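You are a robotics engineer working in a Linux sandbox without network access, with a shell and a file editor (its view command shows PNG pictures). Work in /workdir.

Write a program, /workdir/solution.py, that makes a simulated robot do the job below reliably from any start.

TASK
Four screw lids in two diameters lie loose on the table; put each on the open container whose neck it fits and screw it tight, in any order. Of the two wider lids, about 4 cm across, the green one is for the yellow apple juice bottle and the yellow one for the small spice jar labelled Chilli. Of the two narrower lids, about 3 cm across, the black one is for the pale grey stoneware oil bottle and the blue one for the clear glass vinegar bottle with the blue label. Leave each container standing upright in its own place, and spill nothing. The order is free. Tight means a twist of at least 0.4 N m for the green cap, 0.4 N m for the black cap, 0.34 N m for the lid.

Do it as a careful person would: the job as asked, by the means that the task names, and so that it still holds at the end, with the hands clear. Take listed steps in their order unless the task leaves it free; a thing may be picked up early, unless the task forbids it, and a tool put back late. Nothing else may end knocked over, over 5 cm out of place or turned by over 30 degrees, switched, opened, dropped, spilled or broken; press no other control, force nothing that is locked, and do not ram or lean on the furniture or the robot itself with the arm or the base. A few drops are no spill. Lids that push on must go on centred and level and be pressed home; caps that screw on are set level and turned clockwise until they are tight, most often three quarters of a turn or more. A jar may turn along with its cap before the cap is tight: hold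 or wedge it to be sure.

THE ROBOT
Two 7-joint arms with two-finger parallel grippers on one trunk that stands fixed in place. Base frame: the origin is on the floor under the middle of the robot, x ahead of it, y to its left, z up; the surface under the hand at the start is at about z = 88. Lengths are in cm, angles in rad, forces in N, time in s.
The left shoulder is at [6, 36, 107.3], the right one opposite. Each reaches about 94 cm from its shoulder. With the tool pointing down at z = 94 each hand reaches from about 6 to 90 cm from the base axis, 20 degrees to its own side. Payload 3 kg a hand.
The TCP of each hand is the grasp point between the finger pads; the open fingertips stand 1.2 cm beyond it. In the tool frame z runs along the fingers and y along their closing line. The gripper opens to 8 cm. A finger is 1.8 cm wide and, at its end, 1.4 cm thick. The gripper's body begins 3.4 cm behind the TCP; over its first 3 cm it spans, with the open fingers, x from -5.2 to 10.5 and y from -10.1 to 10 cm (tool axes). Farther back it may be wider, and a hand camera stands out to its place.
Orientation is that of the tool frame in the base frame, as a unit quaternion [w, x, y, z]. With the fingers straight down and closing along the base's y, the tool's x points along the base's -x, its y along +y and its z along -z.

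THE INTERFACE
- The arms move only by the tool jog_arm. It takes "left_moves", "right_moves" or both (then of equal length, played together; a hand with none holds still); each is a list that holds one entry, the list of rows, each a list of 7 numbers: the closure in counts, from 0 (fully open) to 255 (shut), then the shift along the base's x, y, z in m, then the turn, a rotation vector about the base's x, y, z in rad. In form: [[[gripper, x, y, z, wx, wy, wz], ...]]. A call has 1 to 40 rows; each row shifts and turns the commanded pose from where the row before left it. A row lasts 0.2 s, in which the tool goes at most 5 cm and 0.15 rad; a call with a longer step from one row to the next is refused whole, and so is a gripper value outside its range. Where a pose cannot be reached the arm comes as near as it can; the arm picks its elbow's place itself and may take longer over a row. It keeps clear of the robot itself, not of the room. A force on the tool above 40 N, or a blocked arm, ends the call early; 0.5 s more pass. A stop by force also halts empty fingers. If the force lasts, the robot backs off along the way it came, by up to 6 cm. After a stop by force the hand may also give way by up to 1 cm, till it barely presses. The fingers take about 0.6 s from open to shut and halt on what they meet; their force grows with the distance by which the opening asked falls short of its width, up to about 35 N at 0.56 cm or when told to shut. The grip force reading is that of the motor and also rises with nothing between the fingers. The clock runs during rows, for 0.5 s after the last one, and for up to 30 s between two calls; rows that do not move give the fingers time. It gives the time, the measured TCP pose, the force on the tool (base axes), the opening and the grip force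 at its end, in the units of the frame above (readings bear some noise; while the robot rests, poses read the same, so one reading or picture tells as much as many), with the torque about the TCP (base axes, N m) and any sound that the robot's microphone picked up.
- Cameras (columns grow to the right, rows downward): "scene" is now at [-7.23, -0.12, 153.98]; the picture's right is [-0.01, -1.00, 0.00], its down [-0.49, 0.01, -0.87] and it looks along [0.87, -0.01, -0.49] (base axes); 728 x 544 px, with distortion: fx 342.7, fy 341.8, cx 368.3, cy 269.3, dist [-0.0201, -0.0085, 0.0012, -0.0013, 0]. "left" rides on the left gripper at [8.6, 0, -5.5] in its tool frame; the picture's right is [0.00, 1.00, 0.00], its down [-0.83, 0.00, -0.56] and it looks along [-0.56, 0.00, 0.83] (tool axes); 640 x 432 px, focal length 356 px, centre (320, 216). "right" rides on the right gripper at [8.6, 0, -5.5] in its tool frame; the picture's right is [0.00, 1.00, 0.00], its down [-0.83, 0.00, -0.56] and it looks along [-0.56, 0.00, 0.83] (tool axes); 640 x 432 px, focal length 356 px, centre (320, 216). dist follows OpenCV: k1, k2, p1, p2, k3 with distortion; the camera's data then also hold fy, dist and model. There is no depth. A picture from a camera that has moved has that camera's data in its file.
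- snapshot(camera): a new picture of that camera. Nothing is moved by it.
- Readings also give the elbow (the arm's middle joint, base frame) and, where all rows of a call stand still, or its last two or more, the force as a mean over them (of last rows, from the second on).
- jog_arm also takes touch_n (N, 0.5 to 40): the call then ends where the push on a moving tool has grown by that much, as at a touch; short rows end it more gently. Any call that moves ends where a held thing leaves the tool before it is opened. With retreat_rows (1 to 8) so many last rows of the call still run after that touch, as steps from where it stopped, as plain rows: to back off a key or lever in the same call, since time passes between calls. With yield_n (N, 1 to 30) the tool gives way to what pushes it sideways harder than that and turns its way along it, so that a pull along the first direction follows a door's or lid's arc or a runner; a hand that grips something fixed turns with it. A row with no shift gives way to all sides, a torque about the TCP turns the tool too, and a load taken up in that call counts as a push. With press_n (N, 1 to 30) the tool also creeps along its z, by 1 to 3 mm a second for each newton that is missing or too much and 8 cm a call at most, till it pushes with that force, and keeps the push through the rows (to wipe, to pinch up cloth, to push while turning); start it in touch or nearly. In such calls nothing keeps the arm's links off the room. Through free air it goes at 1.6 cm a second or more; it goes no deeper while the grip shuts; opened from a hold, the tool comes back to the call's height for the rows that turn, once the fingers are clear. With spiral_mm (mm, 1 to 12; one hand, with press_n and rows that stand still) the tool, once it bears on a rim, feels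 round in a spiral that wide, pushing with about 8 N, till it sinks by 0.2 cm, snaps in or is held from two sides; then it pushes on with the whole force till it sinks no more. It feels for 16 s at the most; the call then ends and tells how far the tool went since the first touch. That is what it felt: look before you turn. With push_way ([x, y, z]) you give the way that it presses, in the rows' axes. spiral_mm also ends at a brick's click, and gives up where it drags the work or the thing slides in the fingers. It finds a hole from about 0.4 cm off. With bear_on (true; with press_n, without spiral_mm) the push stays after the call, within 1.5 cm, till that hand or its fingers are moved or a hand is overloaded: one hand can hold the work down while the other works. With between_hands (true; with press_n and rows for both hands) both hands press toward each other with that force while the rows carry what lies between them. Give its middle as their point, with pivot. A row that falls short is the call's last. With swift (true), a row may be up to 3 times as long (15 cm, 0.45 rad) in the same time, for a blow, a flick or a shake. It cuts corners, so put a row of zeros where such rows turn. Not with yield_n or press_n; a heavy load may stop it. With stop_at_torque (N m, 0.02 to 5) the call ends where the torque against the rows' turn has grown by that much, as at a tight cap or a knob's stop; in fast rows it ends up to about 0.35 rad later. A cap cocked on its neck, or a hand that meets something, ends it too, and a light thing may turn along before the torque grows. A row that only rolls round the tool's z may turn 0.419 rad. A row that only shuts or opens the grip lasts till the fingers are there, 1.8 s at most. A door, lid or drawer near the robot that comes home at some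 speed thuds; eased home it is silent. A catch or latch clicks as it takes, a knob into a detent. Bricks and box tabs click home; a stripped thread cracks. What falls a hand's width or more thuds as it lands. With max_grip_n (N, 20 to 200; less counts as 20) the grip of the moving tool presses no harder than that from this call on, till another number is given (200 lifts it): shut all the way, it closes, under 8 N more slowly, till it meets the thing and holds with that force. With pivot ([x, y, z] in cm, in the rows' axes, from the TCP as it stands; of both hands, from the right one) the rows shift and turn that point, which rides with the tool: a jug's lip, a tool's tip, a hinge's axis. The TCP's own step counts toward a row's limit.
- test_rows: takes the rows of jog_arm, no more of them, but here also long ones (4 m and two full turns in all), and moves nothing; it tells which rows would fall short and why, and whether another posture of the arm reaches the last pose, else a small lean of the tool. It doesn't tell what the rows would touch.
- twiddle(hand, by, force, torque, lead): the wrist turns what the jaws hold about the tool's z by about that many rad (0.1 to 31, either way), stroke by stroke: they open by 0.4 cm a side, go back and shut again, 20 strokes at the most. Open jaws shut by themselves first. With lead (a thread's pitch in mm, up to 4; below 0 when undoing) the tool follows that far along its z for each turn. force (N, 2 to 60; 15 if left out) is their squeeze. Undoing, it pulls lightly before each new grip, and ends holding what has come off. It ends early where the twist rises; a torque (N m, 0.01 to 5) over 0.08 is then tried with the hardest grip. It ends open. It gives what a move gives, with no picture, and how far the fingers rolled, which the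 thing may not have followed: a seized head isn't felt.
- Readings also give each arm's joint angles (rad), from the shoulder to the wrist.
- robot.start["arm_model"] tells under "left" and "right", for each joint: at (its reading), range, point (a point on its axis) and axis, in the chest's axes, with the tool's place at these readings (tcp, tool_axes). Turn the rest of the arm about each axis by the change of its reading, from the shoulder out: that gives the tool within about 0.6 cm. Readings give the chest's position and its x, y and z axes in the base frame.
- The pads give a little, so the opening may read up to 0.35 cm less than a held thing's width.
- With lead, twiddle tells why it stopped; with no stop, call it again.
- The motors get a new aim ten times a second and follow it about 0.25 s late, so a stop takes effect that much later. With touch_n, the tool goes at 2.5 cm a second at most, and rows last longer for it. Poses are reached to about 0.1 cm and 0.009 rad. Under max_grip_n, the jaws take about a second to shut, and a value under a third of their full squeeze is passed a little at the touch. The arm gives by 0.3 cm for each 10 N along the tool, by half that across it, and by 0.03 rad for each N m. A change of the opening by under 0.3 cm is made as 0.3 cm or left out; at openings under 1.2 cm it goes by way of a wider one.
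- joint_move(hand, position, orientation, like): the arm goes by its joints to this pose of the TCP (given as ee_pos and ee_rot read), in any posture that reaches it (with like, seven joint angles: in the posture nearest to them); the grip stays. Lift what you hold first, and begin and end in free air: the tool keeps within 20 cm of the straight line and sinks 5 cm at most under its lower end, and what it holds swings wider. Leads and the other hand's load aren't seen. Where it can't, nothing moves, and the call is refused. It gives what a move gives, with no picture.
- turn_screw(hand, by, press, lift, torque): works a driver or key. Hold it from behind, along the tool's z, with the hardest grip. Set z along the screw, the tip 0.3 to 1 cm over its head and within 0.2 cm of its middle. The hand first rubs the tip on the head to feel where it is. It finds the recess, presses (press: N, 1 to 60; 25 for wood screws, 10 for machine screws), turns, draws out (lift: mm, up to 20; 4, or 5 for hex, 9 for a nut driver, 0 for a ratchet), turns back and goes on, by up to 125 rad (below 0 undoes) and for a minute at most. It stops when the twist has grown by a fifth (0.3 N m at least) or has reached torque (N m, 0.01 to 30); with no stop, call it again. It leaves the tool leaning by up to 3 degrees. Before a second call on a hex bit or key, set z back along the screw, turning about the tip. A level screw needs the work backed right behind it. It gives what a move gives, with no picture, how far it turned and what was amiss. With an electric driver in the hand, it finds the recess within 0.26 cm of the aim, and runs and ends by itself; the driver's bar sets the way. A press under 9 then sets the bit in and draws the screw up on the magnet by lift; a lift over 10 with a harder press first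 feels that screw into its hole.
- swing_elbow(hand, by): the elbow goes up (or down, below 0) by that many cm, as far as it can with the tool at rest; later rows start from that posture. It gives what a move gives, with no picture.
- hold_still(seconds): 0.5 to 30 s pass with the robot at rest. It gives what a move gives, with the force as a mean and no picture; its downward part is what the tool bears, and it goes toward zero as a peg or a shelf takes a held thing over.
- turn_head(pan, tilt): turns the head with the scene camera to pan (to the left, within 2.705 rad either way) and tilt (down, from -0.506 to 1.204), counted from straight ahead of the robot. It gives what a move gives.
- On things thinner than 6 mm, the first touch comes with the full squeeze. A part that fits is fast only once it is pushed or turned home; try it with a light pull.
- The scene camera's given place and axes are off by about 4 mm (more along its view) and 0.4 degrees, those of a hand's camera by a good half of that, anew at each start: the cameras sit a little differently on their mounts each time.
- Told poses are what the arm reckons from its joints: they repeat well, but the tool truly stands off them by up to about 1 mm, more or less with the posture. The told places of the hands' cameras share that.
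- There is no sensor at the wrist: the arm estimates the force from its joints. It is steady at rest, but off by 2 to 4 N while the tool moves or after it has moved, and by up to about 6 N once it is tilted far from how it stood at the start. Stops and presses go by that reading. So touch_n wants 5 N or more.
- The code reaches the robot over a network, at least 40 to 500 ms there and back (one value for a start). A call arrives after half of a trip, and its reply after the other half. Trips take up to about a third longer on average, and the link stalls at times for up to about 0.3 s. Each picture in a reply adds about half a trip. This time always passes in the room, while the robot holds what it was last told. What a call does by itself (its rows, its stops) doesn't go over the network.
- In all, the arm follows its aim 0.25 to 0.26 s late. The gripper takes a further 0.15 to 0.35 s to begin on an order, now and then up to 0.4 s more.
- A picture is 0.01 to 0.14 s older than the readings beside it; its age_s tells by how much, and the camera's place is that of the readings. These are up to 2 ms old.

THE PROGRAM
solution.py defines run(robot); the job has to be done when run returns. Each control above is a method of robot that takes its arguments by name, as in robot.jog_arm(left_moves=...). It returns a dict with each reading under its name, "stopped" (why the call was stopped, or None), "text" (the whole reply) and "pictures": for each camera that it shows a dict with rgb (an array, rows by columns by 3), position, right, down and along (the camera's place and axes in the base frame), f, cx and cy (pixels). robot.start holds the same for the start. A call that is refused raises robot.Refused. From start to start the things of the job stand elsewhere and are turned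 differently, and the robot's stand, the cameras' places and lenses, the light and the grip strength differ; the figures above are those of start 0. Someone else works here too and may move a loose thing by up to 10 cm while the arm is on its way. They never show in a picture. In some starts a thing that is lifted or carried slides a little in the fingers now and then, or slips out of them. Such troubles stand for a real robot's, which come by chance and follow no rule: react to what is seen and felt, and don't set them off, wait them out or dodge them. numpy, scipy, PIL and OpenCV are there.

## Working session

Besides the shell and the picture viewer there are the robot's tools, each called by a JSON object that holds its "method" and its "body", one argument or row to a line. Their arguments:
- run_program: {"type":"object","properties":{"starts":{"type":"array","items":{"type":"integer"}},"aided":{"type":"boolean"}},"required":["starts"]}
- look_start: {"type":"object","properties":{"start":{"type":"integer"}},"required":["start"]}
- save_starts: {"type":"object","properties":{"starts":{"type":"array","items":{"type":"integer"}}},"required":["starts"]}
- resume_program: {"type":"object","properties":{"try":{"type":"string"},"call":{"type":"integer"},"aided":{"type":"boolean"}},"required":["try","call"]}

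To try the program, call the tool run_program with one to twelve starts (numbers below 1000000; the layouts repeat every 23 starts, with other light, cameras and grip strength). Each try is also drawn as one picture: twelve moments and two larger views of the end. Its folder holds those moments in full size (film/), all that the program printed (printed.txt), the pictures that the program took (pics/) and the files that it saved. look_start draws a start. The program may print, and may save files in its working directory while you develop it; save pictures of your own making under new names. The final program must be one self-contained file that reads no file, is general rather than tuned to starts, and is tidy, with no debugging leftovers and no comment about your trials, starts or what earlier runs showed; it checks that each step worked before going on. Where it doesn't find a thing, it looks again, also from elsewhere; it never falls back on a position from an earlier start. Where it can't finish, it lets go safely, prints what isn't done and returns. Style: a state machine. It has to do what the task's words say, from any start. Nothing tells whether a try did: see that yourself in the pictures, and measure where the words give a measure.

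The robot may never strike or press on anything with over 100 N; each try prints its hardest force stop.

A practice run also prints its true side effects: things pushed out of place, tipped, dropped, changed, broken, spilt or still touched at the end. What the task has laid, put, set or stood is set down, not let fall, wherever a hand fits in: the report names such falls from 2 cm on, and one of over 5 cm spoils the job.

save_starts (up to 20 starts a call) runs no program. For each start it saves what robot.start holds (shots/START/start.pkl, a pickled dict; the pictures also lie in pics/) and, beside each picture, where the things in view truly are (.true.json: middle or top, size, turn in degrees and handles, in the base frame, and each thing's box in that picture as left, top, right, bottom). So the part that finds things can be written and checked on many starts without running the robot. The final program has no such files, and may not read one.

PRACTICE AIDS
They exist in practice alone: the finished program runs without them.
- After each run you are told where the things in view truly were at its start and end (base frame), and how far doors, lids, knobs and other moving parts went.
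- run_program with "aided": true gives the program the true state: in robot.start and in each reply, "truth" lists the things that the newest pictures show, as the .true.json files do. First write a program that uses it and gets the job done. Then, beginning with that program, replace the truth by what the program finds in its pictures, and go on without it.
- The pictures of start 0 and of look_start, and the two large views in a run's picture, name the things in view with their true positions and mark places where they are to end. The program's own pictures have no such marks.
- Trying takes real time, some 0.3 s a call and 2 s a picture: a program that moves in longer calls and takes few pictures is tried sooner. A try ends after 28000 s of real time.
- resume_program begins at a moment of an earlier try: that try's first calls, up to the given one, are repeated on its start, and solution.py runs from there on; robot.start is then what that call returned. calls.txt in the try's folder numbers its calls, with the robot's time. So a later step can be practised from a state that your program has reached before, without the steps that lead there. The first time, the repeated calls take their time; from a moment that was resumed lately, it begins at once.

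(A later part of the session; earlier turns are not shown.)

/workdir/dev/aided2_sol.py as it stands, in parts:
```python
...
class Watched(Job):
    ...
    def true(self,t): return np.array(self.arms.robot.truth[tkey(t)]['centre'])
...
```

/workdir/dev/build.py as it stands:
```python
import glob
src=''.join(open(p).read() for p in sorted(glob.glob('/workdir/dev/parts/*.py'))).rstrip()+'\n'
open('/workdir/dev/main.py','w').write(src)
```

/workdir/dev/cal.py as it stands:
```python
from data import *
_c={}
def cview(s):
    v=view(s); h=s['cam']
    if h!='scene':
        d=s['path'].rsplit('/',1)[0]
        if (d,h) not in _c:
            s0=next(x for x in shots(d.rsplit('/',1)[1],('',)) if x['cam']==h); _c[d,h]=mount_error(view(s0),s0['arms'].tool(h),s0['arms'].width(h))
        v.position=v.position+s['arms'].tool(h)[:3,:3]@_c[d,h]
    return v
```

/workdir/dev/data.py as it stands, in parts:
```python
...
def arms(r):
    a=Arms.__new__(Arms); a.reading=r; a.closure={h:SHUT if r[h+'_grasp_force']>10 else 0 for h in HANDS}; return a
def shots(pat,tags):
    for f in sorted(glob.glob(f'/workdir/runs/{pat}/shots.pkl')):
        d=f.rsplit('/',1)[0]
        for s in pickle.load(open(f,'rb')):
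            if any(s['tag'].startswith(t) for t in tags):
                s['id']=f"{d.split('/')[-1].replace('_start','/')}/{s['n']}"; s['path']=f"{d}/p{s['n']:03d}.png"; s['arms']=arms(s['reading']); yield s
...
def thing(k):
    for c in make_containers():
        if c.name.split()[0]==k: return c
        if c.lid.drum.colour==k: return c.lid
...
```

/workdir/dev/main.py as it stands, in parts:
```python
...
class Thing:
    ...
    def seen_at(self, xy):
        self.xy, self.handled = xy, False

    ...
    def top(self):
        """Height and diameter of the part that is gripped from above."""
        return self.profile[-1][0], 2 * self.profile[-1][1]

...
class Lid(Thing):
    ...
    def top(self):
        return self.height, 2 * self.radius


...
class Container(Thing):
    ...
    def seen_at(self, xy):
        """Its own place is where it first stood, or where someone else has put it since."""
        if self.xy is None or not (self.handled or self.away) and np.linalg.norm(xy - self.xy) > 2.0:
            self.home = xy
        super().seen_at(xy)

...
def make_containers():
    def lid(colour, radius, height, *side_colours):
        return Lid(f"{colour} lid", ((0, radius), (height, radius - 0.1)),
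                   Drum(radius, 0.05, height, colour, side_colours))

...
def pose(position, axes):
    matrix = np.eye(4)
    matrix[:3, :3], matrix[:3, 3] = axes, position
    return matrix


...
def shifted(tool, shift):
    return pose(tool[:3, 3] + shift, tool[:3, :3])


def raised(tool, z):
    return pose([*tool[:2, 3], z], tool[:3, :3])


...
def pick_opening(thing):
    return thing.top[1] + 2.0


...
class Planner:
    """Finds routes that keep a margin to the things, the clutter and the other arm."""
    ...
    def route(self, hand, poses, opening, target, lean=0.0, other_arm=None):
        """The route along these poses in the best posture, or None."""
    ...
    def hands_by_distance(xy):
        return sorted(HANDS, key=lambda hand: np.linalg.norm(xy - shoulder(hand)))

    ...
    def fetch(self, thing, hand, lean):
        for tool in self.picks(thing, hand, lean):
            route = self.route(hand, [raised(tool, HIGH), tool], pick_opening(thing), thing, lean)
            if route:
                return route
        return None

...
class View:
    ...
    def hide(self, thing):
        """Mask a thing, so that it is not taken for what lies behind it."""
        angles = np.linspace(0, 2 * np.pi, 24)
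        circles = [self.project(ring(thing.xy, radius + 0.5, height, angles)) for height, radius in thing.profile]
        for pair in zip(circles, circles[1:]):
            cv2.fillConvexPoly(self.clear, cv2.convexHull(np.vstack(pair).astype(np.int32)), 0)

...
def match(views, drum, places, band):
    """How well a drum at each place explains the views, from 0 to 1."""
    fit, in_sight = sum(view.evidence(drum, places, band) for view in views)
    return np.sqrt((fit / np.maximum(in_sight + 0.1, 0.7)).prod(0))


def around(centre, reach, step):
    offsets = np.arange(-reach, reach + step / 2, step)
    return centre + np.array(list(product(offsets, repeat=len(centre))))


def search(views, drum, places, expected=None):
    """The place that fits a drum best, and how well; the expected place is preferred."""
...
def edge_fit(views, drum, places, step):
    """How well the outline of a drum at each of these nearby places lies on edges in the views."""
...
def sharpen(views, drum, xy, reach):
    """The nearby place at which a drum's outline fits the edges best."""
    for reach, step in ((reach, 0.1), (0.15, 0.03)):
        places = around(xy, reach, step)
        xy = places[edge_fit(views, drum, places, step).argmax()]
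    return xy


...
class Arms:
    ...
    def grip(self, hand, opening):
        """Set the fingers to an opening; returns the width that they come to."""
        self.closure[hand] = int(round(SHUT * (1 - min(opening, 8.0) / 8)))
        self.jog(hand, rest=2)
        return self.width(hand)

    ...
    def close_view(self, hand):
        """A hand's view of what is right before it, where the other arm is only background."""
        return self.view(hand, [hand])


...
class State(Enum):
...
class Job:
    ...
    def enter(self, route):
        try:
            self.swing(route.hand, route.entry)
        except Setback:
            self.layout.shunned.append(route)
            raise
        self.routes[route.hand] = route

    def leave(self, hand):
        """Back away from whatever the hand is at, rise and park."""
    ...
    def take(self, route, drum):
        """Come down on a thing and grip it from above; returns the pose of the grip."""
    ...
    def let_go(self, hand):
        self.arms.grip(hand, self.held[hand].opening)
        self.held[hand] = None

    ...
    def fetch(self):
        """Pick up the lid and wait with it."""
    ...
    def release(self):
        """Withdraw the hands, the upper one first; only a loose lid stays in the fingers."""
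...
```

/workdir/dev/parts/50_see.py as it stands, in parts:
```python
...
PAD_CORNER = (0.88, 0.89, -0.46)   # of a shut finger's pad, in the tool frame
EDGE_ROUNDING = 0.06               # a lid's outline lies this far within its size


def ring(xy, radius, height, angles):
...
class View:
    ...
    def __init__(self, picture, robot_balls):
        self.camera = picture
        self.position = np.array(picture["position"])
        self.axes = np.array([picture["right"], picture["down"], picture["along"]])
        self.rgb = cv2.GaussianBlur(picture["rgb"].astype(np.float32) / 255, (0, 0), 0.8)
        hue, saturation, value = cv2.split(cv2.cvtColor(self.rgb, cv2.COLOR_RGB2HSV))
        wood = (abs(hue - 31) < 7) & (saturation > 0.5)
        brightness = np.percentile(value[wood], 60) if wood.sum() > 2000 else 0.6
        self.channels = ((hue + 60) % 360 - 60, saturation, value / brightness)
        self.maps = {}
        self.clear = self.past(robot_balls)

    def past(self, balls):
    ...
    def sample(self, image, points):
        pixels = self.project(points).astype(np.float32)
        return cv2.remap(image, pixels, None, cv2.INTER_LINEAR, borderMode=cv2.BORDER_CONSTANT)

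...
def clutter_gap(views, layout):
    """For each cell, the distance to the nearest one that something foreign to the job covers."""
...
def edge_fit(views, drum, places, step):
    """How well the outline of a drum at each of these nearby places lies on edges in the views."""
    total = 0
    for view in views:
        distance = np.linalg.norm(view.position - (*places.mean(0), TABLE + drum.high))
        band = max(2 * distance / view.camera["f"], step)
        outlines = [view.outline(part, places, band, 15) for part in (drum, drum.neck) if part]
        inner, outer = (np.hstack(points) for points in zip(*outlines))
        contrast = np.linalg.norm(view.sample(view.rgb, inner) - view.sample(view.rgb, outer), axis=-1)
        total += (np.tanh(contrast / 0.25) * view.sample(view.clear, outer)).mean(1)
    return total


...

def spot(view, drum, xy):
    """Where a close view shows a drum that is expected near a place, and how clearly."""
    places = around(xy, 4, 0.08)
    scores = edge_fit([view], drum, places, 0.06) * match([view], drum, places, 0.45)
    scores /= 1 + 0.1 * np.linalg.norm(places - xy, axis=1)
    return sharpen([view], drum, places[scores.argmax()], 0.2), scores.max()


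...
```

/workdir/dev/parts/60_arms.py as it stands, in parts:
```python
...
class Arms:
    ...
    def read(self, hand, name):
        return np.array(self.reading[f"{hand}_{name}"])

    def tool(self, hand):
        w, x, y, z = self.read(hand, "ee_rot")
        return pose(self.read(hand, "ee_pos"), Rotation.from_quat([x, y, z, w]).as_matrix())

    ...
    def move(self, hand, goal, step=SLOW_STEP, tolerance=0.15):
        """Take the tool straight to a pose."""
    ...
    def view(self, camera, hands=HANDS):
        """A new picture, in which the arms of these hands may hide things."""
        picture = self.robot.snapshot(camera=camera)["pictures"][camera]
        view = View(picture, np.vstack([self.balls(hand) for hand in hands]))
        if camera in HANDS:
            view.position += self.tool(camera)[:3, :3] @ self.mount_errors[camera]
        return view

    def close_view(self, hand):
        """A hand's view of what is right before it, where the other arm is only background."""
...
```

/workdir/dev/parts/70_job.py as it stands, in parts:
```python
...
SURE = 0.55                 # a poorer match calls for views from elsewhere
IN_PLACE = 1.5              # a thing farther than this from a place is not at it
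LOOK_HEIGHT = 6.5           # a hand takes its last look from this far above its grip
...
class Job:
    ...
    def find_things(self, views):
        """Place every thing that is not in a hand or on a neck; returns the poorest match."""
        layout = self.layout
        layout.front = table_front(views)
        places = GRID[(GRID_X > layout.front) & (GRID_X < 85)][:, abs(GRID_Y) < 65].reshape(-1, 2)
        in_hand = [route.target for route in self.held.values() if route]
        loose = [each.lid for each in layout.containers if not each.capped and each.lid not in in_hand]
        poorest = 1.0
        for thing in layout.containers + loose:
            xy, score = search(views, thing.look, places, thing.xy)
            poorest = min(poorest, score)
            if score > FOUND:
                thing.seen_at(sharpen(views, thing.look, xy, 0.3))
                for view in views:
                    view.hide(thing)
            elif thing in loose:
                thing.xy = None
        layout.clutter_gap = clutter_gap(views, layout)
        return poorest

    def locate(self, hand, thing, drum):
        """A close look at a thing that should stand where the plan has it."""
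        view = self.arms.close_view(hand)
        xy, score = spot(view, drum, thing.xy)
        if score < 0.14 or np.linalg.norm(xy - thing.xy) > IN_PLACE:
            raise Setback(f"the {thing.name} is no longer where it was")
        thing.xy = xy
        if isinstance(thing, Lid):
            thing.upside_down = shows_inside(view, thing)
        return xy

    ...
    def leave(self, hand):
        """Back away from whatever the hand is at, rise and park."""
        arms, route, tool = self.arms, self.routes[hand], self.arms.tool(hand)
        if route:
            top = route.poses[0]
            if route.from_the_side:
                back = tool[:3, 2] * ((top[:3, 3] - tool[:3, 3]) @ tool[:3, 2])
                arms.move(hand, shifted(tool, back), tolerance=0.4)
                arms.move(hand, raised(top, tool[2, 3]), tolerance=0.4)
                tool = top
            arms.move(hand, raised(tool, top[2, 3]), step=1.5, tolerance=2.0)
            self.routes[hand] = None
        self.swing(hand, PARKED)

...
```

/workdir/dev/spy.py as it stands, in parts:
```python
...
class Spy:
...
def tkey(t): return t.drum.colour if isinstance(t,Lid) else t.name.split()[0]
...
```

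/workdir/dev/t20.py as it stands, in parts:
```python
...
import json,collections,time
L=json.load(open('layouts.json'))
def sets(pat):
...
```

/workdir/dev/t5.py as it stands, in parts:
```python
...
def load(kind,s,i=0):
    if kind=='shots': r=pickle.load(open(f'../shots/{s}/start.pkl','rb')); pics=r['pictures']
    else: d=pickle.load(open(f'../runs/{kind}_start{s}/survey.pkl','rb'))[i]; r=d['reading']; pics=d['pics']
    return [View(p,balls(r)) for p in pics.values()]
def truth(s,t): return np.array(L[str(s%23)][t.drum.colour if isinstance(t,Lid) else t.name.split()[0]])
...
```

View /workdir/out/a.png

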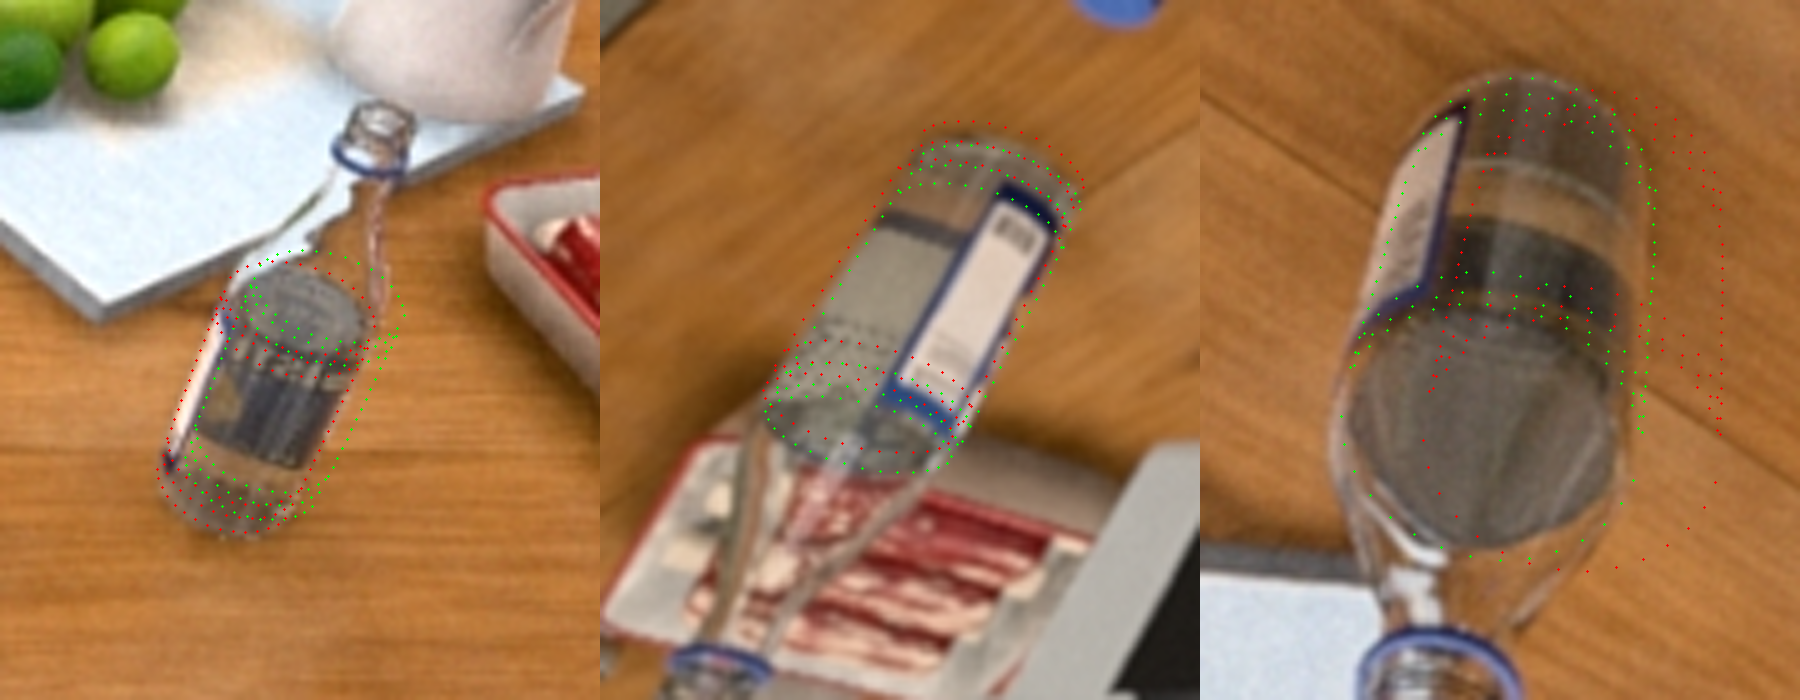

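```bash
cd /workdir/dev; export OMP_NUM_THREADS=1 OPENBLAS_NUM_THREADS=1; cat > t32.py <<'E'
from cal import *
import json,collections,time
L=json.load(open('layouts.json'))
def sets(pat):
    for f in sorted(glob.glob(f'/workdir/runs/{pat}/shots.pkl')):
        S=list(shots(f.split('/')[-2],('survey',)))[:3]
        if len(S)<3 or S[0]['n']>12 or not S[2]['truth']: continue
        k=int(S[0]['id'].split('/')[1])%23; tr={n:(*xy,88) for n,xy in L[str(k)].items()}; tr.update({n:t['centre'] for n,t in S[2]['truth'].items()})
        yield S[0]['id'],[cview(s) for s in S],tr
out=[]
for name,vs,tr in [x for p in ('017*','020*','022*') for x in sets(p)]:
    cs=make_containers()
    todo=[(c,c.look,np.array(tr[c.name.split()[0]][:2])) for c in cs]+[(c.lid,c.lid.drum,np.array(tr[c.lid.drum.colour][:2])) for c in cs]
    for t,drum,p in todo:
        xy,sc=search(vs,drum,around(p+.4,3,1)); sh=sharpen(vs,drum,xy,0.3)
        pl=around(xy,2.5,0.1)
        E=[edge_fit([v],drum,pl,0.1) for v in vs]; M=[match([v],drum,pl,0.45) for v in vs]
        out.append(dict(name=name,thing=t.name,p=p,xy=xy,sh=sh,E=E,M=M,pl=pl))
        t.xy=p
        for v in vs: v.hide(t)
pickle.dump(out,open('/workdir/out/sv.pkl','wb'))
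E
time python3 t32.py
cat > t33.py <<'E'
import pickle,numpy as np
np.set_printoptions(precision=2,suppress=True,linewidth=200)
D=pickle.load(open('/workdir/out/sv.pkl','rb'))
def rep(n,f):
    e=np.array([np.linalg.norm(f(d)-d['p']) for d in D]); print(n,len(e),np.percentile(e,[50,80,95,99,100]),[(D[i]['name'],D[i]['thing'][:5]) for i in np.argsort(-e)[:4]])
rep('search',lambda d:d['xy']); rep('now',lambda d:d['sh'])
for w in (1,.5,.3,.15):
    rep('EM %.2f'%w,lambda d:d['pl'][sum(k*e*m for k,e,m in zip((w,1,1),d['E'],d['M'])).argmax()])
    rep('E*M %.2f'%w,lambda d:d['pl'][(sum(k*e for k,e in zip((w,1,1),d['E']))*sum(k*e for k,e in zip((w,1,1),d['M']))).argmax()])
rep('scene',lambda d:d['pl'][(d['E'][0]*d['M'][0]).argmax()])
b=np.array([max((d['E'][i]*d['M'][i]).max() for i in (1,2)) for d in D]); print(np.percentile(b,[0,2,5,10,20,50]))
E
python3 t33.py
```

```text
search 288 [0.28 0.4  0.77 1.44 1.89] [('017/104/6', 'vineg'), ('022/124/6', 'vineg'), ('017/108/6', 'vineg'), ('022/129/6', 'black')]
now 288 [0.25 0.35 0.57 1.11 1.7 ] [('022/124/6', 'vineg'), ('017/104/6', 'vineg'), ('022/129/6', 'black'), ('020/122/6', 'oil b')]
EM 1.00 288 [0.25 0.36 0.72 1.46 1.8 ] [('017/104/6', 'vineg'), ('022/124/6', 'vineg'), ('022/129/6', 'vineg'), ('022/129/6', 'black')]
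E*M 1.00 288 [0.22 0.36 0.63 1.33 1.75] [('022/124/6', 'vineg'), ('022/129/6', 'vineg'), ('017/104/6', 'vineg'), ('017/105/6', 'oil b')]
EM 0.50 288 [0.22 0.32 0.45 0.83 1.  ] [('022/130/6', 'vineg'), ('020/123/6', 'vineg'), ('022/133/6', 'vineg'), ('022/124/6', 'black')]
E*M 0.50 288 [0.22 0.32 0.42 0.73 0.91] [('020/123/6', 'vineg'), ('022/130/6', 'vineg'), ('022/133/6', 'vineg'), ('022/126/6', 'vineg')]
EM 0.30 288 [0.22 0.32 0.42 0.63 0.82] [('022/124/6', 'black'), ('017/101/6', 'black'), ('022/129/6', 'vineg'), ('022/132/6', 'vineg')]
E*M 0.30 288 [0.22 0.32 0.41 0.58 0.91] [('020/123/6', 'vineg'), ('022/124/6', 'black'), ('017/100/6', 'vineg'), ('017/101/6', 'black')]
EM 0.15 288 [0.22 0.32 0.44 0.64 0.82] [('022/124/6', 'black'), ('022/132/6', 'vineg'), ('017/101/6', 'black'), ('022/129/6', 'vineg')]
E*M 0.15 288 [0.22 0.32 0.42 0.68 0.91] [('020/123/6', 'vineg'), ('022/124/6', 'black'), ('017/100/6', 'vineg'), ('017/101/6', 'black')]
scene 288 [0.81 1.25 1.84 2.33 3.26] [('020/123/6', 'vineg'), ('017/108/6', 'oil b'), ('022/124/6', 'vineg'), ('022/127/6', 'vineg')]
[0.21 0.35 0.38 0.41 0.48 0.6 ]
real	0m56.260s
user	0m54.922s
sys	0m2.150s
```

```bash
cd /workdir/dev; cat > t34.py <<'E'
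import pickle,numpy as np,collections
np.set_printoptions(precision=2,suppress=True,linewidth=200)
D=pickle.load(open('/workdir/out/sv.pkl','rb')); G=collections.defaultdict(list)
for d in D: G[d['name']].append(d)
A=[];B=[]
for n,g in G.items():
    fin=np.array([d['pl'][(sum(k*e for k,e in zip((.3,1,1),d['E']))*sum(k*e for k,e in zip((.3,1,1),d['M']))).argmax()] for d in g])
    sc=np.array([d['pl'][(d['E'][0]*d['M'][0]).argmax()] for d in g]); p=np.array([d['p'] for d in g])
    m=np.median(fin-sc,0); a=np.linalg.norm(sc-p,axis=1)[4:]; b=np.linalg.norm(sc+m-p,axis=1)[4:]; A+=list(a);B+=list(b)
    if a.max()>1.3: print(n,m,a,b)
print(np.percentile(A,[50,80,95,100]),np.percentile(B,[50,80,95,100]))
E
python3 t34.py
```

```text
017/105/6 [ 0.75 -1.2 ] [1.2  1.03 1.3  1.21] [0.43 0.39 0.11 0.27]
017/108/6 [-1.6  -0.95] [1.62 1.88 1.82 1.77] [0.36 0.18 0.68 0.46]
020/121/6 [-1.3  0.1] [1.21 1.36 1.43 1.65] [0.45 0.3  0.5  0.42]
020/123/6 [1.2  0.35] [1.3  1.89 1.5  1.53] [0.15 0.76 0.39 0.3 ]
022/124/6 [ 0.3 -1.5] [1.12 1.   1.53 1.17] [0.54 0.58 0.54 0.41]
022/129/6 [-0.8 -1.4] [1.44 1.57 1.35 1.39] [0.2  0.1  0.41 0.22]
[0.67 1.12 1.53 1.89] [0.3  0.43 0.55 0.76]
```

```bash
cd /workdir/dev; cat lg.py; cat ../runs/022_start130/printed.txt; ls ../runs/022_start130; grep -n "release" ../runs/022_start130/log.txt | cut -c1-230 | head -60
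```

```text
import sys,re
f=sys.argv[1]; a=int(sys.argv[2]); b=int(sys.argv[3]) if len(sys.argv)>3 else 10**6; n=0
for l in open(f'/workdir/runs/{f}/log.txt'):
    if l[0]!=' ': n=int(l.split()[0])
    if a<=n<=b:
        l=l.rstrip()
        if len(sys.argv)<5: l=re.sub(r' Q\[.*','',l)
        print(re.sub(r' +',' ',l).replace(', ',',').replace('jog_a ','')[:210])
aim spice [-0.07 -0.18 -0.06] 3
RELEASE: the left hand fell short
RELEASE: the left hand fell short
RELEASE: the left hand fell short
calls.txt
film
film.png
log.txt
p006.png
p007.png
p008.png
p013.png
p024.png
p030.png
p063.png
p064.png
p065.png
p070.png
p081.png
p088.png
p138.png
p139.png
p140.png
p145.png
p156.png
p163.png
p213.png
p214.png
p215.png
p220.png
p231.png
p238.png
p277.png
p278.png
p279.png
pics
printed.txt
shots.pkl
solution.py
84:54 t118 release jog_a l g64 n3 d[0. 0. 0.] w0.00  -> [64.9, 33.93, 108.28] F[0.7, 1.0, -0.1] T0.19 w5.97/0.0 | [64.51, 33.85, 96.28] F[1.5, -2.6, 0.9] T0.02   Q[-1.2, 0.4, 1.4, 1.9, -0.5, 1.2, -2.2]
85:55 t120 release jog_a l g64 n9 d[ 0.    0.   11.72] w0.00  -> [64.88, 33.99, 119.97] F[0.4, -0.4, -0.9] T-0.12 w5.97/0.1 | [64.51, 33.85, 96.28] F[2.9, -2.2, 0.7] T0.01   Q[-1.2, 0.4, 1.5, 1.6, -0.4, 1.5, -2.3]
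86:56 t123 release joint l   -> [53.8, 33.8, 120.54] F[0.9, 0.9, -0.4] T-0.02 w5.97/0.1 | [64.53, 33.84, 96.28] F[4.1, -2.3, 0.4] T0.03   Q[-0.6, -0.2, 0.7, 1.9, -0.2, 1.6, -1.5]
87:57 t125 release joint l   -> [36.2, 38.19, 131.86] F[1.8, 0.0, 0.2] T-0.31 w5.97/0.0 | [64.49, 33.86, 96.29] F[1.0, -3.5, 1.4] T0.05   Q[0.0, -0.8, -0.1, 2.2, 0.1, 1.6, -0.7]
88:58 t126 release jog_a r g0 n3 d[0. 0. 0.] w0.00  -> [64.49, 33.85, 96.28] F[1.2, -1.7, 1.2] T0.04 w8.0/0.0   Q[1.1, 1.2, -0.4, 0.9, -1.9, 0.6, -0.8]
89:59 t129 release jog_a r g0 n9 d[-6.64 -2.32 -0.01] w0.00  -> [57.86, 31.48, 96.28] F[0.6, -1.7, 0.6] T-0.16 w8.0/0.1   Q[1.3, 1.0, -0.5, 1.3, -2.0, 0.7, -0.6]
90:60 t133 release jog_a r g0 n19 d[-0.04  0.03 25.72] w0.01  -> [57.87, 31.55, 122.06] F[-0.3, 0.0, 0.7] T-0.39 w8.0/0.0   Q[1.3, 0.6, -0.4, 1.3, -1.7, 0.6, -1.1]
91:61 t136 release joint r   -> [66.92, -24.27, 134.87] F[0.2, -1.5, 0.7] T-0.2 w8.0/0.0   Q[0.7, -0.1, -0.3, 1.7, -0.9, 1.1, -0.9]
92:62 t139 release joint r   -> [36.15, -38.14, 131.9] F[-2.1, 1.0, -0.6] T-0.09 w8.0/0.1   Q[0.0, -0.8, -0.1, 2.2, 0.1, 1.6, -0.7]
195:128 t276 release jog_a r g89 n3 d[0. 0. 0.] w0.00  -> [61.81, -35.54, 111.39] F[-1.1, -0.9, 0.3] T0.14 w5.25/0.2 | [61.7, -35.44, 96.29] F[0.3, -0.3, 0.0] T-0.14   Q[1.8, -0.8, -1.4, 1.9, -0.8, 1.5, -2.4]
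196:129 t278 release jog_a r g89 n7 d[0.   0.   8.61] w0.00  -> [61.83, -35.5, 120.06] F[0.1, 0.0, -2.4] T-0.02 w5.25/0.1 | [61.7, -35.44, 96.29] F[0.6, 0.2, 0.0] T-0.22   Q[1.8, -0.7, -1.3, 1.7, -0.7, 1.6, -2.5]
197:130 t280 release joint r   -> [46.06, -42.77, 131.73] F[-2.7, 0.2, -0.5] T0.0 w5.25/0.1 | [61.71, -35.47, 96.29] F[0.7, -0.3, 0.1] T-0.24   Q[0.9, -0.8, -0.7, 1.9, -0.3, 1.6, -1.6]
198:131 t282 release joint r   -> [36.15, -38.18, 131.92] F[-1.6, 0.2, 1.6] T0.06 w5.25/0.1 | [61.71, -35.51, 96.27] F[1.8, -2.8, 0.3] T-0.37   Q[0.0, -0.8, -0.1, 2.2, 0.1, 1.6, -0.7]
199:132 t284 release jog_a l g0 n3 d[0. 0. 0.] w0.00  -> [61.71, -35.51, 96.26] F[0.9, -0.9, 0.3] T-0.35 w8.0/0.1   Q[0.9, 1.1, 0.2, 1.0, -2.3, 0.8, -0.8]
200:133 t287 release jog_a l g0 n10 d[-7.05  2.94 -0.05] w0.00  -> [54.67, -32.47, 96.22] F[1.0, 0.0, 0.3] T-0.5 w8.0/0.1   Q[0.9, 0.9, 0.2, 1.4, -2.4, 1.0, -0.7]
201:134 t288 release jog_a l g0 n2 d[0.02 0.44 0.04] w0.02  -> [54.67, -32.04, 96.23] F[0.2, -0.5, 0.5] T-0.45 w8.0/0.1   Q[0.9, 0.9, 0.2, 1.4, -2.3, 1.0, -0.7]
202:135 t292 release jog_a l g0 n19 d[ 0.02  0.01 25.77] w0.00  -> [54.68, -32.0, 121.99] F[-0.5, -0.5, -1.0] T-0.39 w8.0/0.0   Q[0.9, 0.5, 0.2, 1.4, -2.0, 0.8, -1.1]
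203:136 t295 release joint l   -> [63.02, 19.98, 135.95] F[0.0, -1.2, 1.4] T-0.15 w8.0/0.0   Q[0.5, -0.1, 0.0, 1.8, -1.0, 1.2, -0.9]
204:137 t298 release joint l   -> [36.13, 38.18, 131.87] F[2.2, 1.3, 0.0] T-0.19 w8.0/0.1   Q[0.0, -0.8, -0.1, 2.2, 0.1, 1.6, -0.7]
281:190 t426 release jog_a l g67 n3 d[0. 0. 0.] w0.00  -> [64.0, -13.39, 98.4] F[-0.1, 1.7, -1.6] T-0.17 w5.92/0.1 | [63.53, -13.59, 93.77] F[-0.1, -1.1, 1.2] T-0.15   Q[0.4, 0.8, 0.3, 1.2, 0.0, 1.2, -1.4]
282:191 t429 release jog_a l g67 n16 d[ 0.   0.  21.6] w0.00  -> [63.88, -13.36, 115.07] F[1.0, 0.7, -1.3] T-0.32 w5.92/0.1 | [63.54, -13.59, 93.77] F[-0.7, -1.5, 1.3] T-0.16   Q[0.5, 0.9, 0.3, 0.5, 0.0, 1.7, -1.4]
283:192 t430 release jog_a l g67 n5 d[ 0.12 -0.03  4.93] w0.00  -> [63.86, -13.32, 115.22] F[0.7, 0.3, -1.5] T-0.15 w5.92/0.1 | [63.53, -13.59, 93.77] F[-0.6, -1.4, 1.3] T-0.17   Q[0.5, 0.9, 0.3, 0.5, 0.0, 1.7, -1.4]
284:193 t431 release jog_a l g67 n5 d[ 0.14 -0.07  4.78] w-0.00  -> [63.86, -13.26, 115.35] F[0.9, 0.2, -0.6] T-0.21 w5.92/0.2 | [63.54, -13.59, 93.77] F[-0.7, -1.3, 1.2] T-0.16   Q[0.5, 0.9, 0.3, 0.5, 0.0, 1.7, -1.4]
285:194 t432 release jog_a l g67 n5 d[ 0.14 -0.13  4.65] w-0.00  -> [63.77, -13.14, 115.49] F[-0.2, 0.6, -1.9] T-0.16 w5.92/0.0 | [63.55, -13.6, 93.77] F[-0.6, -1.2, 1.1] T-0.2   Q[0.5, 0.9, 0.3, 0.5, 0.0, 1.7, -1.4]
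286:195 t433 release jog_a l g67 n5 d[0.   0.   4.51] w0.00  -> [63.64, -13.15, 115.9] F[0.5, 1.3, -0.7] T-0.04 w5.92/0.0 | [63.53, -13.59, 93.77] F[-0.7, -1.0, 1.1] T-0.21   Q[0.5, 0.9, 0.3, 0.5, 0.0, 1.7, -1.4]
287:196 t434 release jog_a l g67 n4 d[0.13 0.01 4.1 ] w0.00  -> [63.6, -13.07, 116.08] F[1.1, 0.9, -1.7] T-0.25 w5.92/0.0 | [63.53, -13.59, 93.78] F[-0.6, -1.2, 1.1] T-0.21   Q[0.5, 0.9, 0.3, 0.5, 0.0, 1.7, -1.4]
288:197 t434 release jog_a l g67 n4 d[ 0.17 -0.07  3.92] w-0.00  -> [63.46, -12.96, 116.39] F[0.9, 0.8, -2.1] T-0.17 w5.92/0.1 | [63.54, -13.59, 93.78] F[0.1, -1.2, 1.0] T-0.19   Q[0.5, 0.9, 0.3, 0.5, 0.0, 1.7, -1.4]
289:198 t436 release jog_a l g67 n4 d[ 0.31 -0.18  3.61] w-0.00  -> [63.47, -12.96, 116.48] F[1.3, 0.5, -1.7] T-0.19 w5.92/0.1 | [63.53, -13.59, 93.77] F[-0.1, -1.1, 1.1] T-0.19   Q[0.5, 0.9, 0.3, 0.5, 0.0, 1.7, -1.4]
290:199 t436 release jog_a l g67 n4 d[0.   0.   3.52] w0.00  -> [63.32, -12.91, 116.74] F[0.8, 1.5, -1.8] T-0.11 w5.92/0.1 | [63.53, -13.59, 93.77] F[0.0, -1.2, 1.1] T-0.18   Q[0.5, 0.9, 0.3, 0.5, 0.0, 1.7, -1.4]
291:200 t437 release jog_a l g67 n4 d[ 0.15 -0.05  3.26] w0.00  -> [63.3, -12.8, 116.9] F[0.0, 1.1, -1.5] T-0.14 w5.92/0.1 | [63.54, -13.6, 93.78] F[0.1, -1.6, 1.2] T-0.14   Q[0.5, 0.9, 0.3, 0.5, 0.0, 1.7, -1.4]
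292:201 t438 release jog_a l g67 n4 d[ 0.17 -0.16  3.1 ] w-0.01  -> [63.18, -12.82, 117.14] F[0.5, 0.6, -1.8] T-0.05 w5.92/0.0 | [63.53, -13.59, 93.77] F[0.1, -1.5, 1.2] T-0.14   Q[0.5, 0.9, 0.3, 0.5, 0.0, 1.7, -1.4]
293:202 t439 release jog_a l g67 n3 d[ 0.29 -0.14  2.86] w-0.01  -> [63.2, -12.74, 117.31] F[0.9, 0.7, -2.1] T-0.19 w5.92/0.1 | [63.53, -13.59, 93.77] F[0.2, -1.6, 1.2] T-0.14   Q[0.5, 0.9, 0.3, 0.5, 0.0, 1.7, -1.4]
294:203 t440 release jog_a l g67 n3 d[0.   0.   2.69] w0.00  -> [63.01, -12.61, 117.87] F[1.0, 1.7, -1.1] T-0.08 w5.92/0.0 | [63.54, -13.59, 93.77] F[0.3, -1.5, 1.2] T-0.15   Q[0.5, 0.9, 0.3, 0.5, 0.0, 1.7, -1.4]
295:204 t441 release jog_a l g67 n3 d[ 0.19 -0.13  2.13] w0.00  -> [62.98, -12.59, 117.98] F[0.9, 0.8, -1.1] T-0.1 w5.92/0.0 | [63.53, -13.59, 93.77] F[0.0, -1.6, 1.2] T-0.14   Q[0.5, 0.9, 0.3, 0.5, 0.0, 1.7, -1.4]
296:205 t442 release jog_a l g67 n3 d[ 0.22 -0.15  2.02] w0.00  -> [62.95, -12.54, 118.15] F[0.8, 1.3, -1.2] T-0.17 w5.92/0.1 | [63.54, -13.6, 93.77] F[0.4, -1.3, 1.3] T-0.15   Q[0.5, 0.9, 0.3, 0.5, 0.0, 1.7, -1.4]
297:206 t444 release joint l   -> [57.5, 14.82, 134.8] F[2.6, -0.1, -2.0] T-0.06 w5.92/0.1 | [63.53, -13.56, 93.77] F[-0.2, -1.9, 0.3] T-0.05   Q[0.2, 0.0, 0.2, 1.3, 0.0, 1.7, -1.0]
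298:207 t447 release joint l   -> [36.13, 38.2, 131.9] F[0.4, 0.6, -0.7] T-0.08 w5.92/0.1 | [63.52, -13.57, 93.78] F[0.1, -1.7, 0.8] T0.0   Q[0.0, -0.8, -0.1, 2.2, 0.1, 1.6, -0.7]
299:208 t448 release jog_a r g0 n3 d[0. 0. 0.] w0.00  -> [63.53, -13.58, 93.77] F[0.1, -1.7, 0.8] T0.0 w8.0/0.0   Q[-0.1, 0.4, 0.4, 2.4, 2.7, 1.1, 0.0]
300:209 t451 release jog_a r g0 n9 d[-5.8  -4.24 -0.02] w0.00  -> [57.82, -17.87, 93.79] F[0.1, -2.2, 2.5] T-0.07 w8.0/0.1   Q[-0.2, 0.2, 0.4, 2.6, 2.7, 1.2, 0.1]
301:210 t455 release jog_a r g0 n20 d[-0.1  -0.03 28.21] w0.00  -> [57.67, -17.8, 121.97] F[0.4, -1.4, 1.3] T-0.1 w8.0/0.0   Q[-0.1, -0.4, 0.4, 2.5, 2.5, 0.7, 0.7]
302:211 t458 release joint r   -> [48.22, -16.67, 132.91] F[0.1, -1.0, 2.5] T-0.01 w8.0/0.1   Q[-0.0, -0.6, 0.1, 2.3, 1.3, 1.1, 0.0]
303:212 t460 release joint r   -> [36.11, -38.22, 131.84] F[-1.9, -0.8, 0.3] T0.09 w8.0/0.0   Q[-0.0, -0.8, -0.1, 2.2, 0.1, 1.6, -0.7]
385:268 t580 release jog_a r g89 n3 d[0. 0. 0.] w0.00  -> [62.17, 6.11, 110.1] F[-1.3, -1.3, 0.1] T0.12 w5.25/0.1 | [62.07, 6.39, 96.32] F[1.7, 2.9, -0.7] T-0.6   Q[0.3, 0.5, 0.4, 1.4, 0.1, 1.3, -1.4]
386:269 t583 release jog_a r g89 n8 d[0.  0.  9.9] w0.00  -> [62.2, 6.11, 119.95] F[-0.9, 0.6, 2.3] T0.11 w5.25/0.1 | [62.06, 6.39, 96.32] F[1.6, 2.7, 0.2] T-0.55   Q[0.3, 0.5, 0.4, 1.1, 0.0, 1.5, -1.4]
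387:270 t584 release joint r   -> [54.4, -18.63, 131.55] F[-1.0, 0.7, 0.4] T0.13 w5.25/0.1 | [62.02, 6.38, 96.32] F[0.9, 3.5, -0.7] T-0.63   Q[0.1, -0.2, 0.2, 1.6, 0.1, 1.6, -1.0]
388:271 t587 release joint r   -> [36.13, -38.21, 131.88] F[-1.8, 0.5, 0.2] T0.09 w5.25/0.1 | [62.02, 6.38, 96.31] F[0.1, 1.9, -1.0] T-0.6   Q[0.0, -0.8, -0.1, 2.2, 0.1, 1.6, -0.7]
389:272 t588 release jog_a l g0 n3 d[0. 0. 0.] w0.00  -> [62.02, 6.38, 96.31] F[0.2, 1.5, -1.1] T-0.64 w8.0/0.0   Q[0.7, 0.4, -0.4, 2.3, 2.4, 1.3, 0.4]
390:273 t591 release jog_a l g0 n10 d[-3.88  6.25  0.  ] w0.00  -> [58.15, 12.58, 96.28] F[1.6, 0.5, -0.8] T-0.72 w8.0/0.0   Q[0.6, 0.3, -0.5, 2.5, 2.3, 1.4, 0.4]
391:274 t596 release jog_a l g0 n19 d[-0.04  0.03 25.72] w0.00  -> [58.12, 12.59, 122.05] F[0.0, 1.3, -2.5] T-0.57 w8.0/0.1   Q[0.7, -0.3, -0.4, 2.4, 2.0, 0.8, 0.8]
392:275 t598 release joint l   -> [47.96, 18.94, 131.98] F[1.5, 2.3, -1.4] T-0.32 w8.0/0.0   Q[0.4, -0.6, -0.2, 2.3, 1.0, 1.2, 0.1]
393:276 t600 release joint l   -> [36.1, 38.15, 131.93] F[2.1, 0.5, -0.6] T-0.08 w8.0/0.0   Q[0.0, -0.8, -0.1, 2.2, 0.1, 1.6, -0.7]
```

```bash
cd /workdir/dev; export OMP_NUM_THREADS=1 OPENBLAS_NUM_THREADS=1; python3 - <<'E'
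import re
def sub(f,a,b):
    s=open(f).read(); assert s.count(a)==1,(f,a,s.count(a)); open(f,'w').write(s.replace(a,b))
f='parts/50_see.py'
sub(f,'''EDGE_ROUNDING = 0.06               # a lid's outline lies this far within its size
''','''EDGE_ROUNDING = 0.06               # a lid's outline lies this far within its size
SCENE_WEIGHT = 0.3                 # the far scene camera places things less well than a hand's
''')
sub(f,'''        self.maps = {}
        self.clear''','''        self.maps = {}
        self.weight = 1.0
        self.clear''')
sub(f,'''        total += (np.tanh(contrast / 0.25) * view.sample(view.clear, outer)).mean(1)''','''        total += view.weight * (np.tanh(contrast / 0.25) * view.sample(view.clear, outer)).mean(1)''')
sub(f,'''def spot(view, drum, xy):
    """Where a close view shows a drum that is expected near a place, and how clearly."""
    places = around(xy, 4, 0.08)
    scores = edge_fit([view], drum, places, 0.06) * match([view], drum, places, 0.45)
    scores /= 1 + 0.1 * np.linalg.norm(places - xy, axis=1)
    return sharpen([view], drum, places[scores.argmax()], 0.2), scores.max()
''','''def spot(views, drum, xy, reach):
    """Where the views show a drum that is expected near a place, and how clearly."""
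    places = around(xy, reach, 0.08)
    colours = sum(view.weight * match([view], drum, places, 0.45) for view in views)
    scores = edge_fit(views, drum, places, 0.06) * colours / (1 + 0.1 * np.linalg.norm(places - xy, axis=1))
    return sharpen(views, drum, places[scores.argmax()], 0.2), scores.max()
''')
f='parts/60_arms.py'
sub(f,'''            view.position += self.tool(camera)[:3, :3] @ self.mount_errors[camera]
''','''            view.position += self.tool(camera)[:3, :3] @ self.mount_errors[camera]
        else:
            view.weight = SCENE_WEIGHT
''')
f='parts/70_job.py'
sub(f,'''        poorest = 1.0
''','''        poorest, scene_errors = 1.0, [np.zeros(2)]
''')
sub(f,'''                thing.seen_at(sharpen(views, thing.look, xy, 0.3))
''','''                thing.seen_at(spot(views, thing.look, xy, 2.4)[0])
                scene_errors.append(thing.xy - spot(views[:1], thing.look, thing.xy, 2.4)[0])
''')
sub(f,'''        layout.clutter_gap = clutter_gap(views, layout)
''','''        for view in views:
            if view.weight == SCENE_WEIGHT:
                view.position[:2] += np.median(scene_errors, 0)
        layout.clutter_gap = clutter_gap(views, layout)
''')
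sub(f,'''        xy, score = spot(view, drum, thing.xy)
        if score < 0.14 or np.linalg.norm(xy - thing.xy) > IN_PLACE:''','''        xy, score = spot([view], drum, thing.xy, 4)
        if score < SPOTTED or np.linalg.norm(xy - thing.xy) > IN_PLACE + 0.4 * self.container.failures:''')
sub(f,'''IN_PLACE = 1.5 ''','''SPOTTED = 0.14              # the least score that counts as seeing a thing in a close view
IN_PLACE = 1.5 ''')
sub(f,'''            arms.move(hand, raised(tool, top[2, 3]), step=1.5, tolerance=2.0)''','''            arms.move(hand, pose([*tool[:2, 3], top[2, 3]], top[:3, :3]), step=1.5, tolerance=2.0)''')
s=open('cal.py').read()
s=s.replace("    return v","    else: v.weight=SCENE_WEIGHT\n    return v"); open('cal.py','w').write(s)
E
python3 build.py; cat > t35.py <<'E'
from cal import *
import json,collections,time
L=json.load(open('layouts.json'))
st=collections.defaultdict(list); T=[]
for f in sorted(glob.glob(f'/workdir/runs/{sys.argv[1]}/shots.pkl')):
    A=list(shots(f.split('/')[-2],('survey',)))
    trip=[A[i:i+3] for i in range(len(A)-2) if [s['cam'] for s in A[i:i+3]]==['scene','left','right'] and A[i+2]['n']-A[i]['n']==2]
    for S in trip[:8]:
        if not S[2]['truth']: continue
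        tr={n:t['centre'] for n,t in S[2]['truth'].items()}; vs=[cview(s) for s in S]; cs=make_containers(); todo=[]
        for c in cs:
            k=c.name.split()[0]
            if k in tr and c.lid.drum.colour in tr:
                c.capped=tr[c.lid.drum.colour][2]>95 and tr[c.lid.drum.colour][2]<112; todo.append((c,c.look,np.array(tr[k][:2])))
        todo+=[(c.lid,c.lid.drum,np.array(tr[c.lid.drum.colour][:2])) for c in cs if tr.get(c.lid.drum.colour,[0,0,99])[2]<90]
        for t,drum,p in todo:
            xy,sc=search(vs,drum,around(p+.4,3,1)); t0=time.time(); new=spot(vs,drum,xy,2.4)[0]; T.append(time.time()-t0); old=sharpen(vs,drum,xy,.3)
            st[t.name[:3]+'C'*getattr(t,'capped',False)].append([np.linalg.norm(old-p),np.linalg.norm(new-p)])
            if np.linalg.norm(new-p)>0.9: print(S[0]['id'],t.name,new-p,old-p)
            t.xy=p
            for v in vs: v.hide(t)
for k,r in sorted(st.items()): r=np.array(r); print(k,len(r),np.percentile(r,[50,95,100],axis=0).T.ravel())
print(np.mean(T))
E
(python3 t35.py '022*' > ../out/t35a.txt & python3 t35.py '020*' > ../out/t35b.txt; wait); cat ../out/t35a.txt ../out/t35b.txt
```

```text
app 33 [0.21 0.43 0.47 0.22 0.44 0.47]
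appC 42 [0.17 0.4  0.41 0.17 0.39 0.42]
bla 24 [0.26 1.2  1.61 0.4  0.53 0.54]
blu 37 [0.17 0.29 0.47 0.17 0.26 0.45]
gre 33 [0.21 0.33 0.37 0.22 0.33 0.37]
oil 24 [0.3  1.54 1.55 0.28 0.41 0.41]
oilC 47 [0.24 0.38 0.41 0.24 0.38 0.41]
spi 46 [0.25 0.57 1.04 0.23 0.43 0.56]
spiC 26 [0.26 0.55 0.68 0.26 0.55 0.69]
vin 41 [0.27 1.66 1.7  0.26 0.61 0.88]
vinC 34 [0.25 0.63 0.87 0.24 0.62 0.65]
yel 46 [0.24 0.72 0.74 0.24 0.44 0.47]
0.21053152987367837
020/122/315 oil bottle [0.95 1.39] [0.95 1.39]
app 27 [0.19 0.35 0.35 0.19 0.34 0.35]
appC 53 [0.2  0.57 0.57 0.18 0.3  0.32]
bla 20 [0.23 0.29 0.3  0.22 0.28 0.3 ]
blu 34 [0.23 0.49 0.53 0.23 0.46 0.53]
gre 27 [0.26 0.36 0.39 0.25 0.35 0.36]
oil 20 [0.24 0.97 1.16 0.2  0.33 0.34]
oilC 57 [0.21 0.3  1.68 0.21 0.3  1.68]
spi 47 [0.18 0.4  0.52 0.18 0.39 0.52]
spiC 30 [0.28 0.63 0.74 0.28 0.61 0.73]
vin 34 [0.32 0.78 1.06 0.28 0.5  0.69]
vinC 45 [0.36 0.67 1.08 0.34 0.5  0.56]
yel 46 [0.23 0.49 0.54 0.23 0.43 0.53]
0.21725358150222085
```

```bash
cd /workdir/dev; cat fault.py spy.py
```

```text
exec(open('/workdir/dev/aided2_sol.py').read())
class Faulty(Watched):
    done=set()
    def once(self,k):
        if k in self.done: return False
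        self.done.add(k); return True
    def locate(self,hand,thing,drum):
        xy=super().locate(hand,thing,drum)
        if isinstance(thing,Lid) and self.arms.robot.tag.startswith('fetch'):
            t=self.arms.robot.truth[tkey(thing)]['tilt']; print(tkey(thing),t,thing.upside_down,end='; ')
            thing.upside_down=self.once(thing.name) or t>90
            if not thing.upside_down:
                self.container.tight=True; raise Setback('skip')
        return xy
def run(robot): Faulty(Spy(robot)).run()
"""Development wrapper: logs every call, with truth if aided."""
import pickle,numpy as np,time,main
from main import *
from col import key
np.set_printoptions(precision=2,suppress=True,linewidth=250)
class Spy:
    def __init__(s,robot):
        s.r=robot; s.start=robot.start; s.Refused=robot.Refused; s.log=open('log.txt','w'); s.truth={}; s.n=0; s.h='left'; s.last=robot.start; s.job=None; s.tag=''; s.shots=[]; s.note(robot.start)
    def note(s,r):
        for t in r.get('truth',[]):
            k=key(t)
            if k:
                old=s.truth.get(k); s.truth[k]=t
                if old is None or np.abs(np.subtract(old['centre'],t['centre'])).max()>0.15 or abs(old['tilt']-t['tilt'])>1: s.log.write(f"      {k} {t['centre']} tilt {t['tilt']} yaw {t['yaw']}\n")
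    def __getattr__(s,name):
        f=getattr(s.r,name)
        def g(**k):
            s.n+=1
            try: r=f(**k)
            except s.Refused as e: s.log.write(f'{s.n} {name} REFUSED {e} {np.round(k.get("like",0),2)}\n'); s.log.flush(); raise
            if name=='snapshot':
                s.log.write(f"{s.n} snap {k['camera']} {s.tag}\n"); s.note(r)
                s.shots.append(dict(n=s.n,tag=s.tag,cam=k['camera'],pic={a:b for a,b in r['pictures'][k['camera']].items() if a!='rgb'},reading={a:b for a,b in s.last.items() if a not in('pictures','text','truth')},truth=dict(s.truth)))
                import cv2; cv2.imwrite(f'p{s.n:03d}.png',r['pictures'][k['camera']]['rgb'][...,::-1]); pickle.dump(s.shots,open('shots.pkl','wb'))
            else:
                s.last=r; h=s.h=k.get('hand') or ('left' if 'left_moves' in k else 'right' if 'right_moves' in k else s.h); m=k.get(h+'_moves'); o={a:b for a,b in k.items() if a not in(h+'_moves','hand','position','orientation','like','pivot','push_way')}
                d=f"g{m[0][0][0]} n{len(m[0])} d{(np.sum(m[0],0)[1:4]*100).round(2)} w{np.sum(m[0],0)[6]:.2f}" if m else ''
                x=''
                if s.job and s.job.held[OTHER[h]] is not None and s.job.held[OTHER[h]].from_the_side:
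                    oh=OTHER[h]; x=f" | {r[oh+'_ee_pos']} F{r[oh+'_ft_force']} T{r[oh+'_wrist_torque'][2]}"
                snd=[v for a,v in r.items() if 'sound' in a and v]
                s.log.write(f"{s.n} t{r['t']:.0f} {s.tag} {name[:5]} {h[0]} {d} {o or ''} -> {r[h+'_ee_pos']} F{r[h+'_ft_force']} T{r[h+'_wrist_torque'][2]} w{r[h+'_grip_width']}/{r[h+'_grasp_force']}{x} {snd or ''} {(r['stopped'] or '')[:70]} Q{np.round(r[h+'_joint angles'],1).tolist()}\n"); s.note(r)
            s.log.flush(); return r
        return g
def tkey(t): return t.drum.colour if isinstance(t,Lid) else t.name.split()[0]
def tagged(cls):
    for st in State:
        n=st.name.lower()
        if hasattr(cls,n):
            def w(self,f=getattr(cls,n),n=n):
                self.arms.robot.tag=n; self.arms.robot.job=self; return f(self)
            setattr(cls,n,w)
    return cls
```

```bash
cd /workdir/dev; cat > fault2.py <<'E'
exec(open('/workdir/dev/aided2_sol.py').read())
def stand(job,lid,turn=1.35):
    P=Planner(job.layout,0.9)
    for hand in P.hands_by_distance(lid.xy):
        picks=P.picks(lid,hand,0.52)
        for tool in picks[np.random.default_rng(int(lid.xy[0]*7)).permutation(len(picks))]:
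            c=pose([*lid.xy,TABLE+lid.height/2],np.eye(3)); R=Rotation.from_rotvec(turn*tool[:3,1]).as_matrix()
            end=pose([*lid.xy,TABLE+lid.radius+0.35],R)@np.linalg.inv(c)@tool
            r=P.route(hand,[raised(tool,HIGH),tool,shifted(tool,(0,0,1.5)),shifted(end,(0,0,1)),end,raised(end,HIGH)],pick_opening(lid),lid,0.52)
            if r:
                t=job.take(r,lid.drum); d=t[:3,3]-tool[:3,3]
                for p in r.poses[2:5]: job.arms.move(hand,shifted(p,d),step=0.5)
                job.let_go(hand); job.arms.move(hand,shifted(end,d+(0,0,8))); job.leave(hand); return True
class Faulty(Watched):
    def choose(self):
        for c in self.layout.containers:
            self.container=c
            try: print(c.lid.name,stand(self,c.lid))
            except Setback as e: print(e); self.release()
        self.arms.robot.tag='survey'; views=[self.arms.view(c) for c in ('scene',*HANDS)]
        for c in self.layout.containers:
            lid=c.lid; lid.xy=self.true(lid)[:2]; print(lid.name,self.arms.robot.truth[tkey(lid)])
        for c in self.layout.containers:
            lid=c.lid; P=Planner(self.layout,0.9)
            r=next(filter(None,(P.fetch(lid,h,l) for l in (0,.26) for h in P.hands_by_distance(lid.xy))),None)
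            if r:
                self.arms.grip(r.hand,r.opening); self.enter(r); self.arms.move(r.hand,shifted(r.poses[1],(0,0,LOOK_HEIGHT)),tolerance=.4)
                self.arms.robot.tag='edge:'+tkey(lid); self.arms.close_view(r.hand); self.leave(r.hand)
        return State.DONE
def run(robot): Faulty(Spy(robot)).run()
E
cp fault2.py ../solution.py
```

```text
(no output)
```

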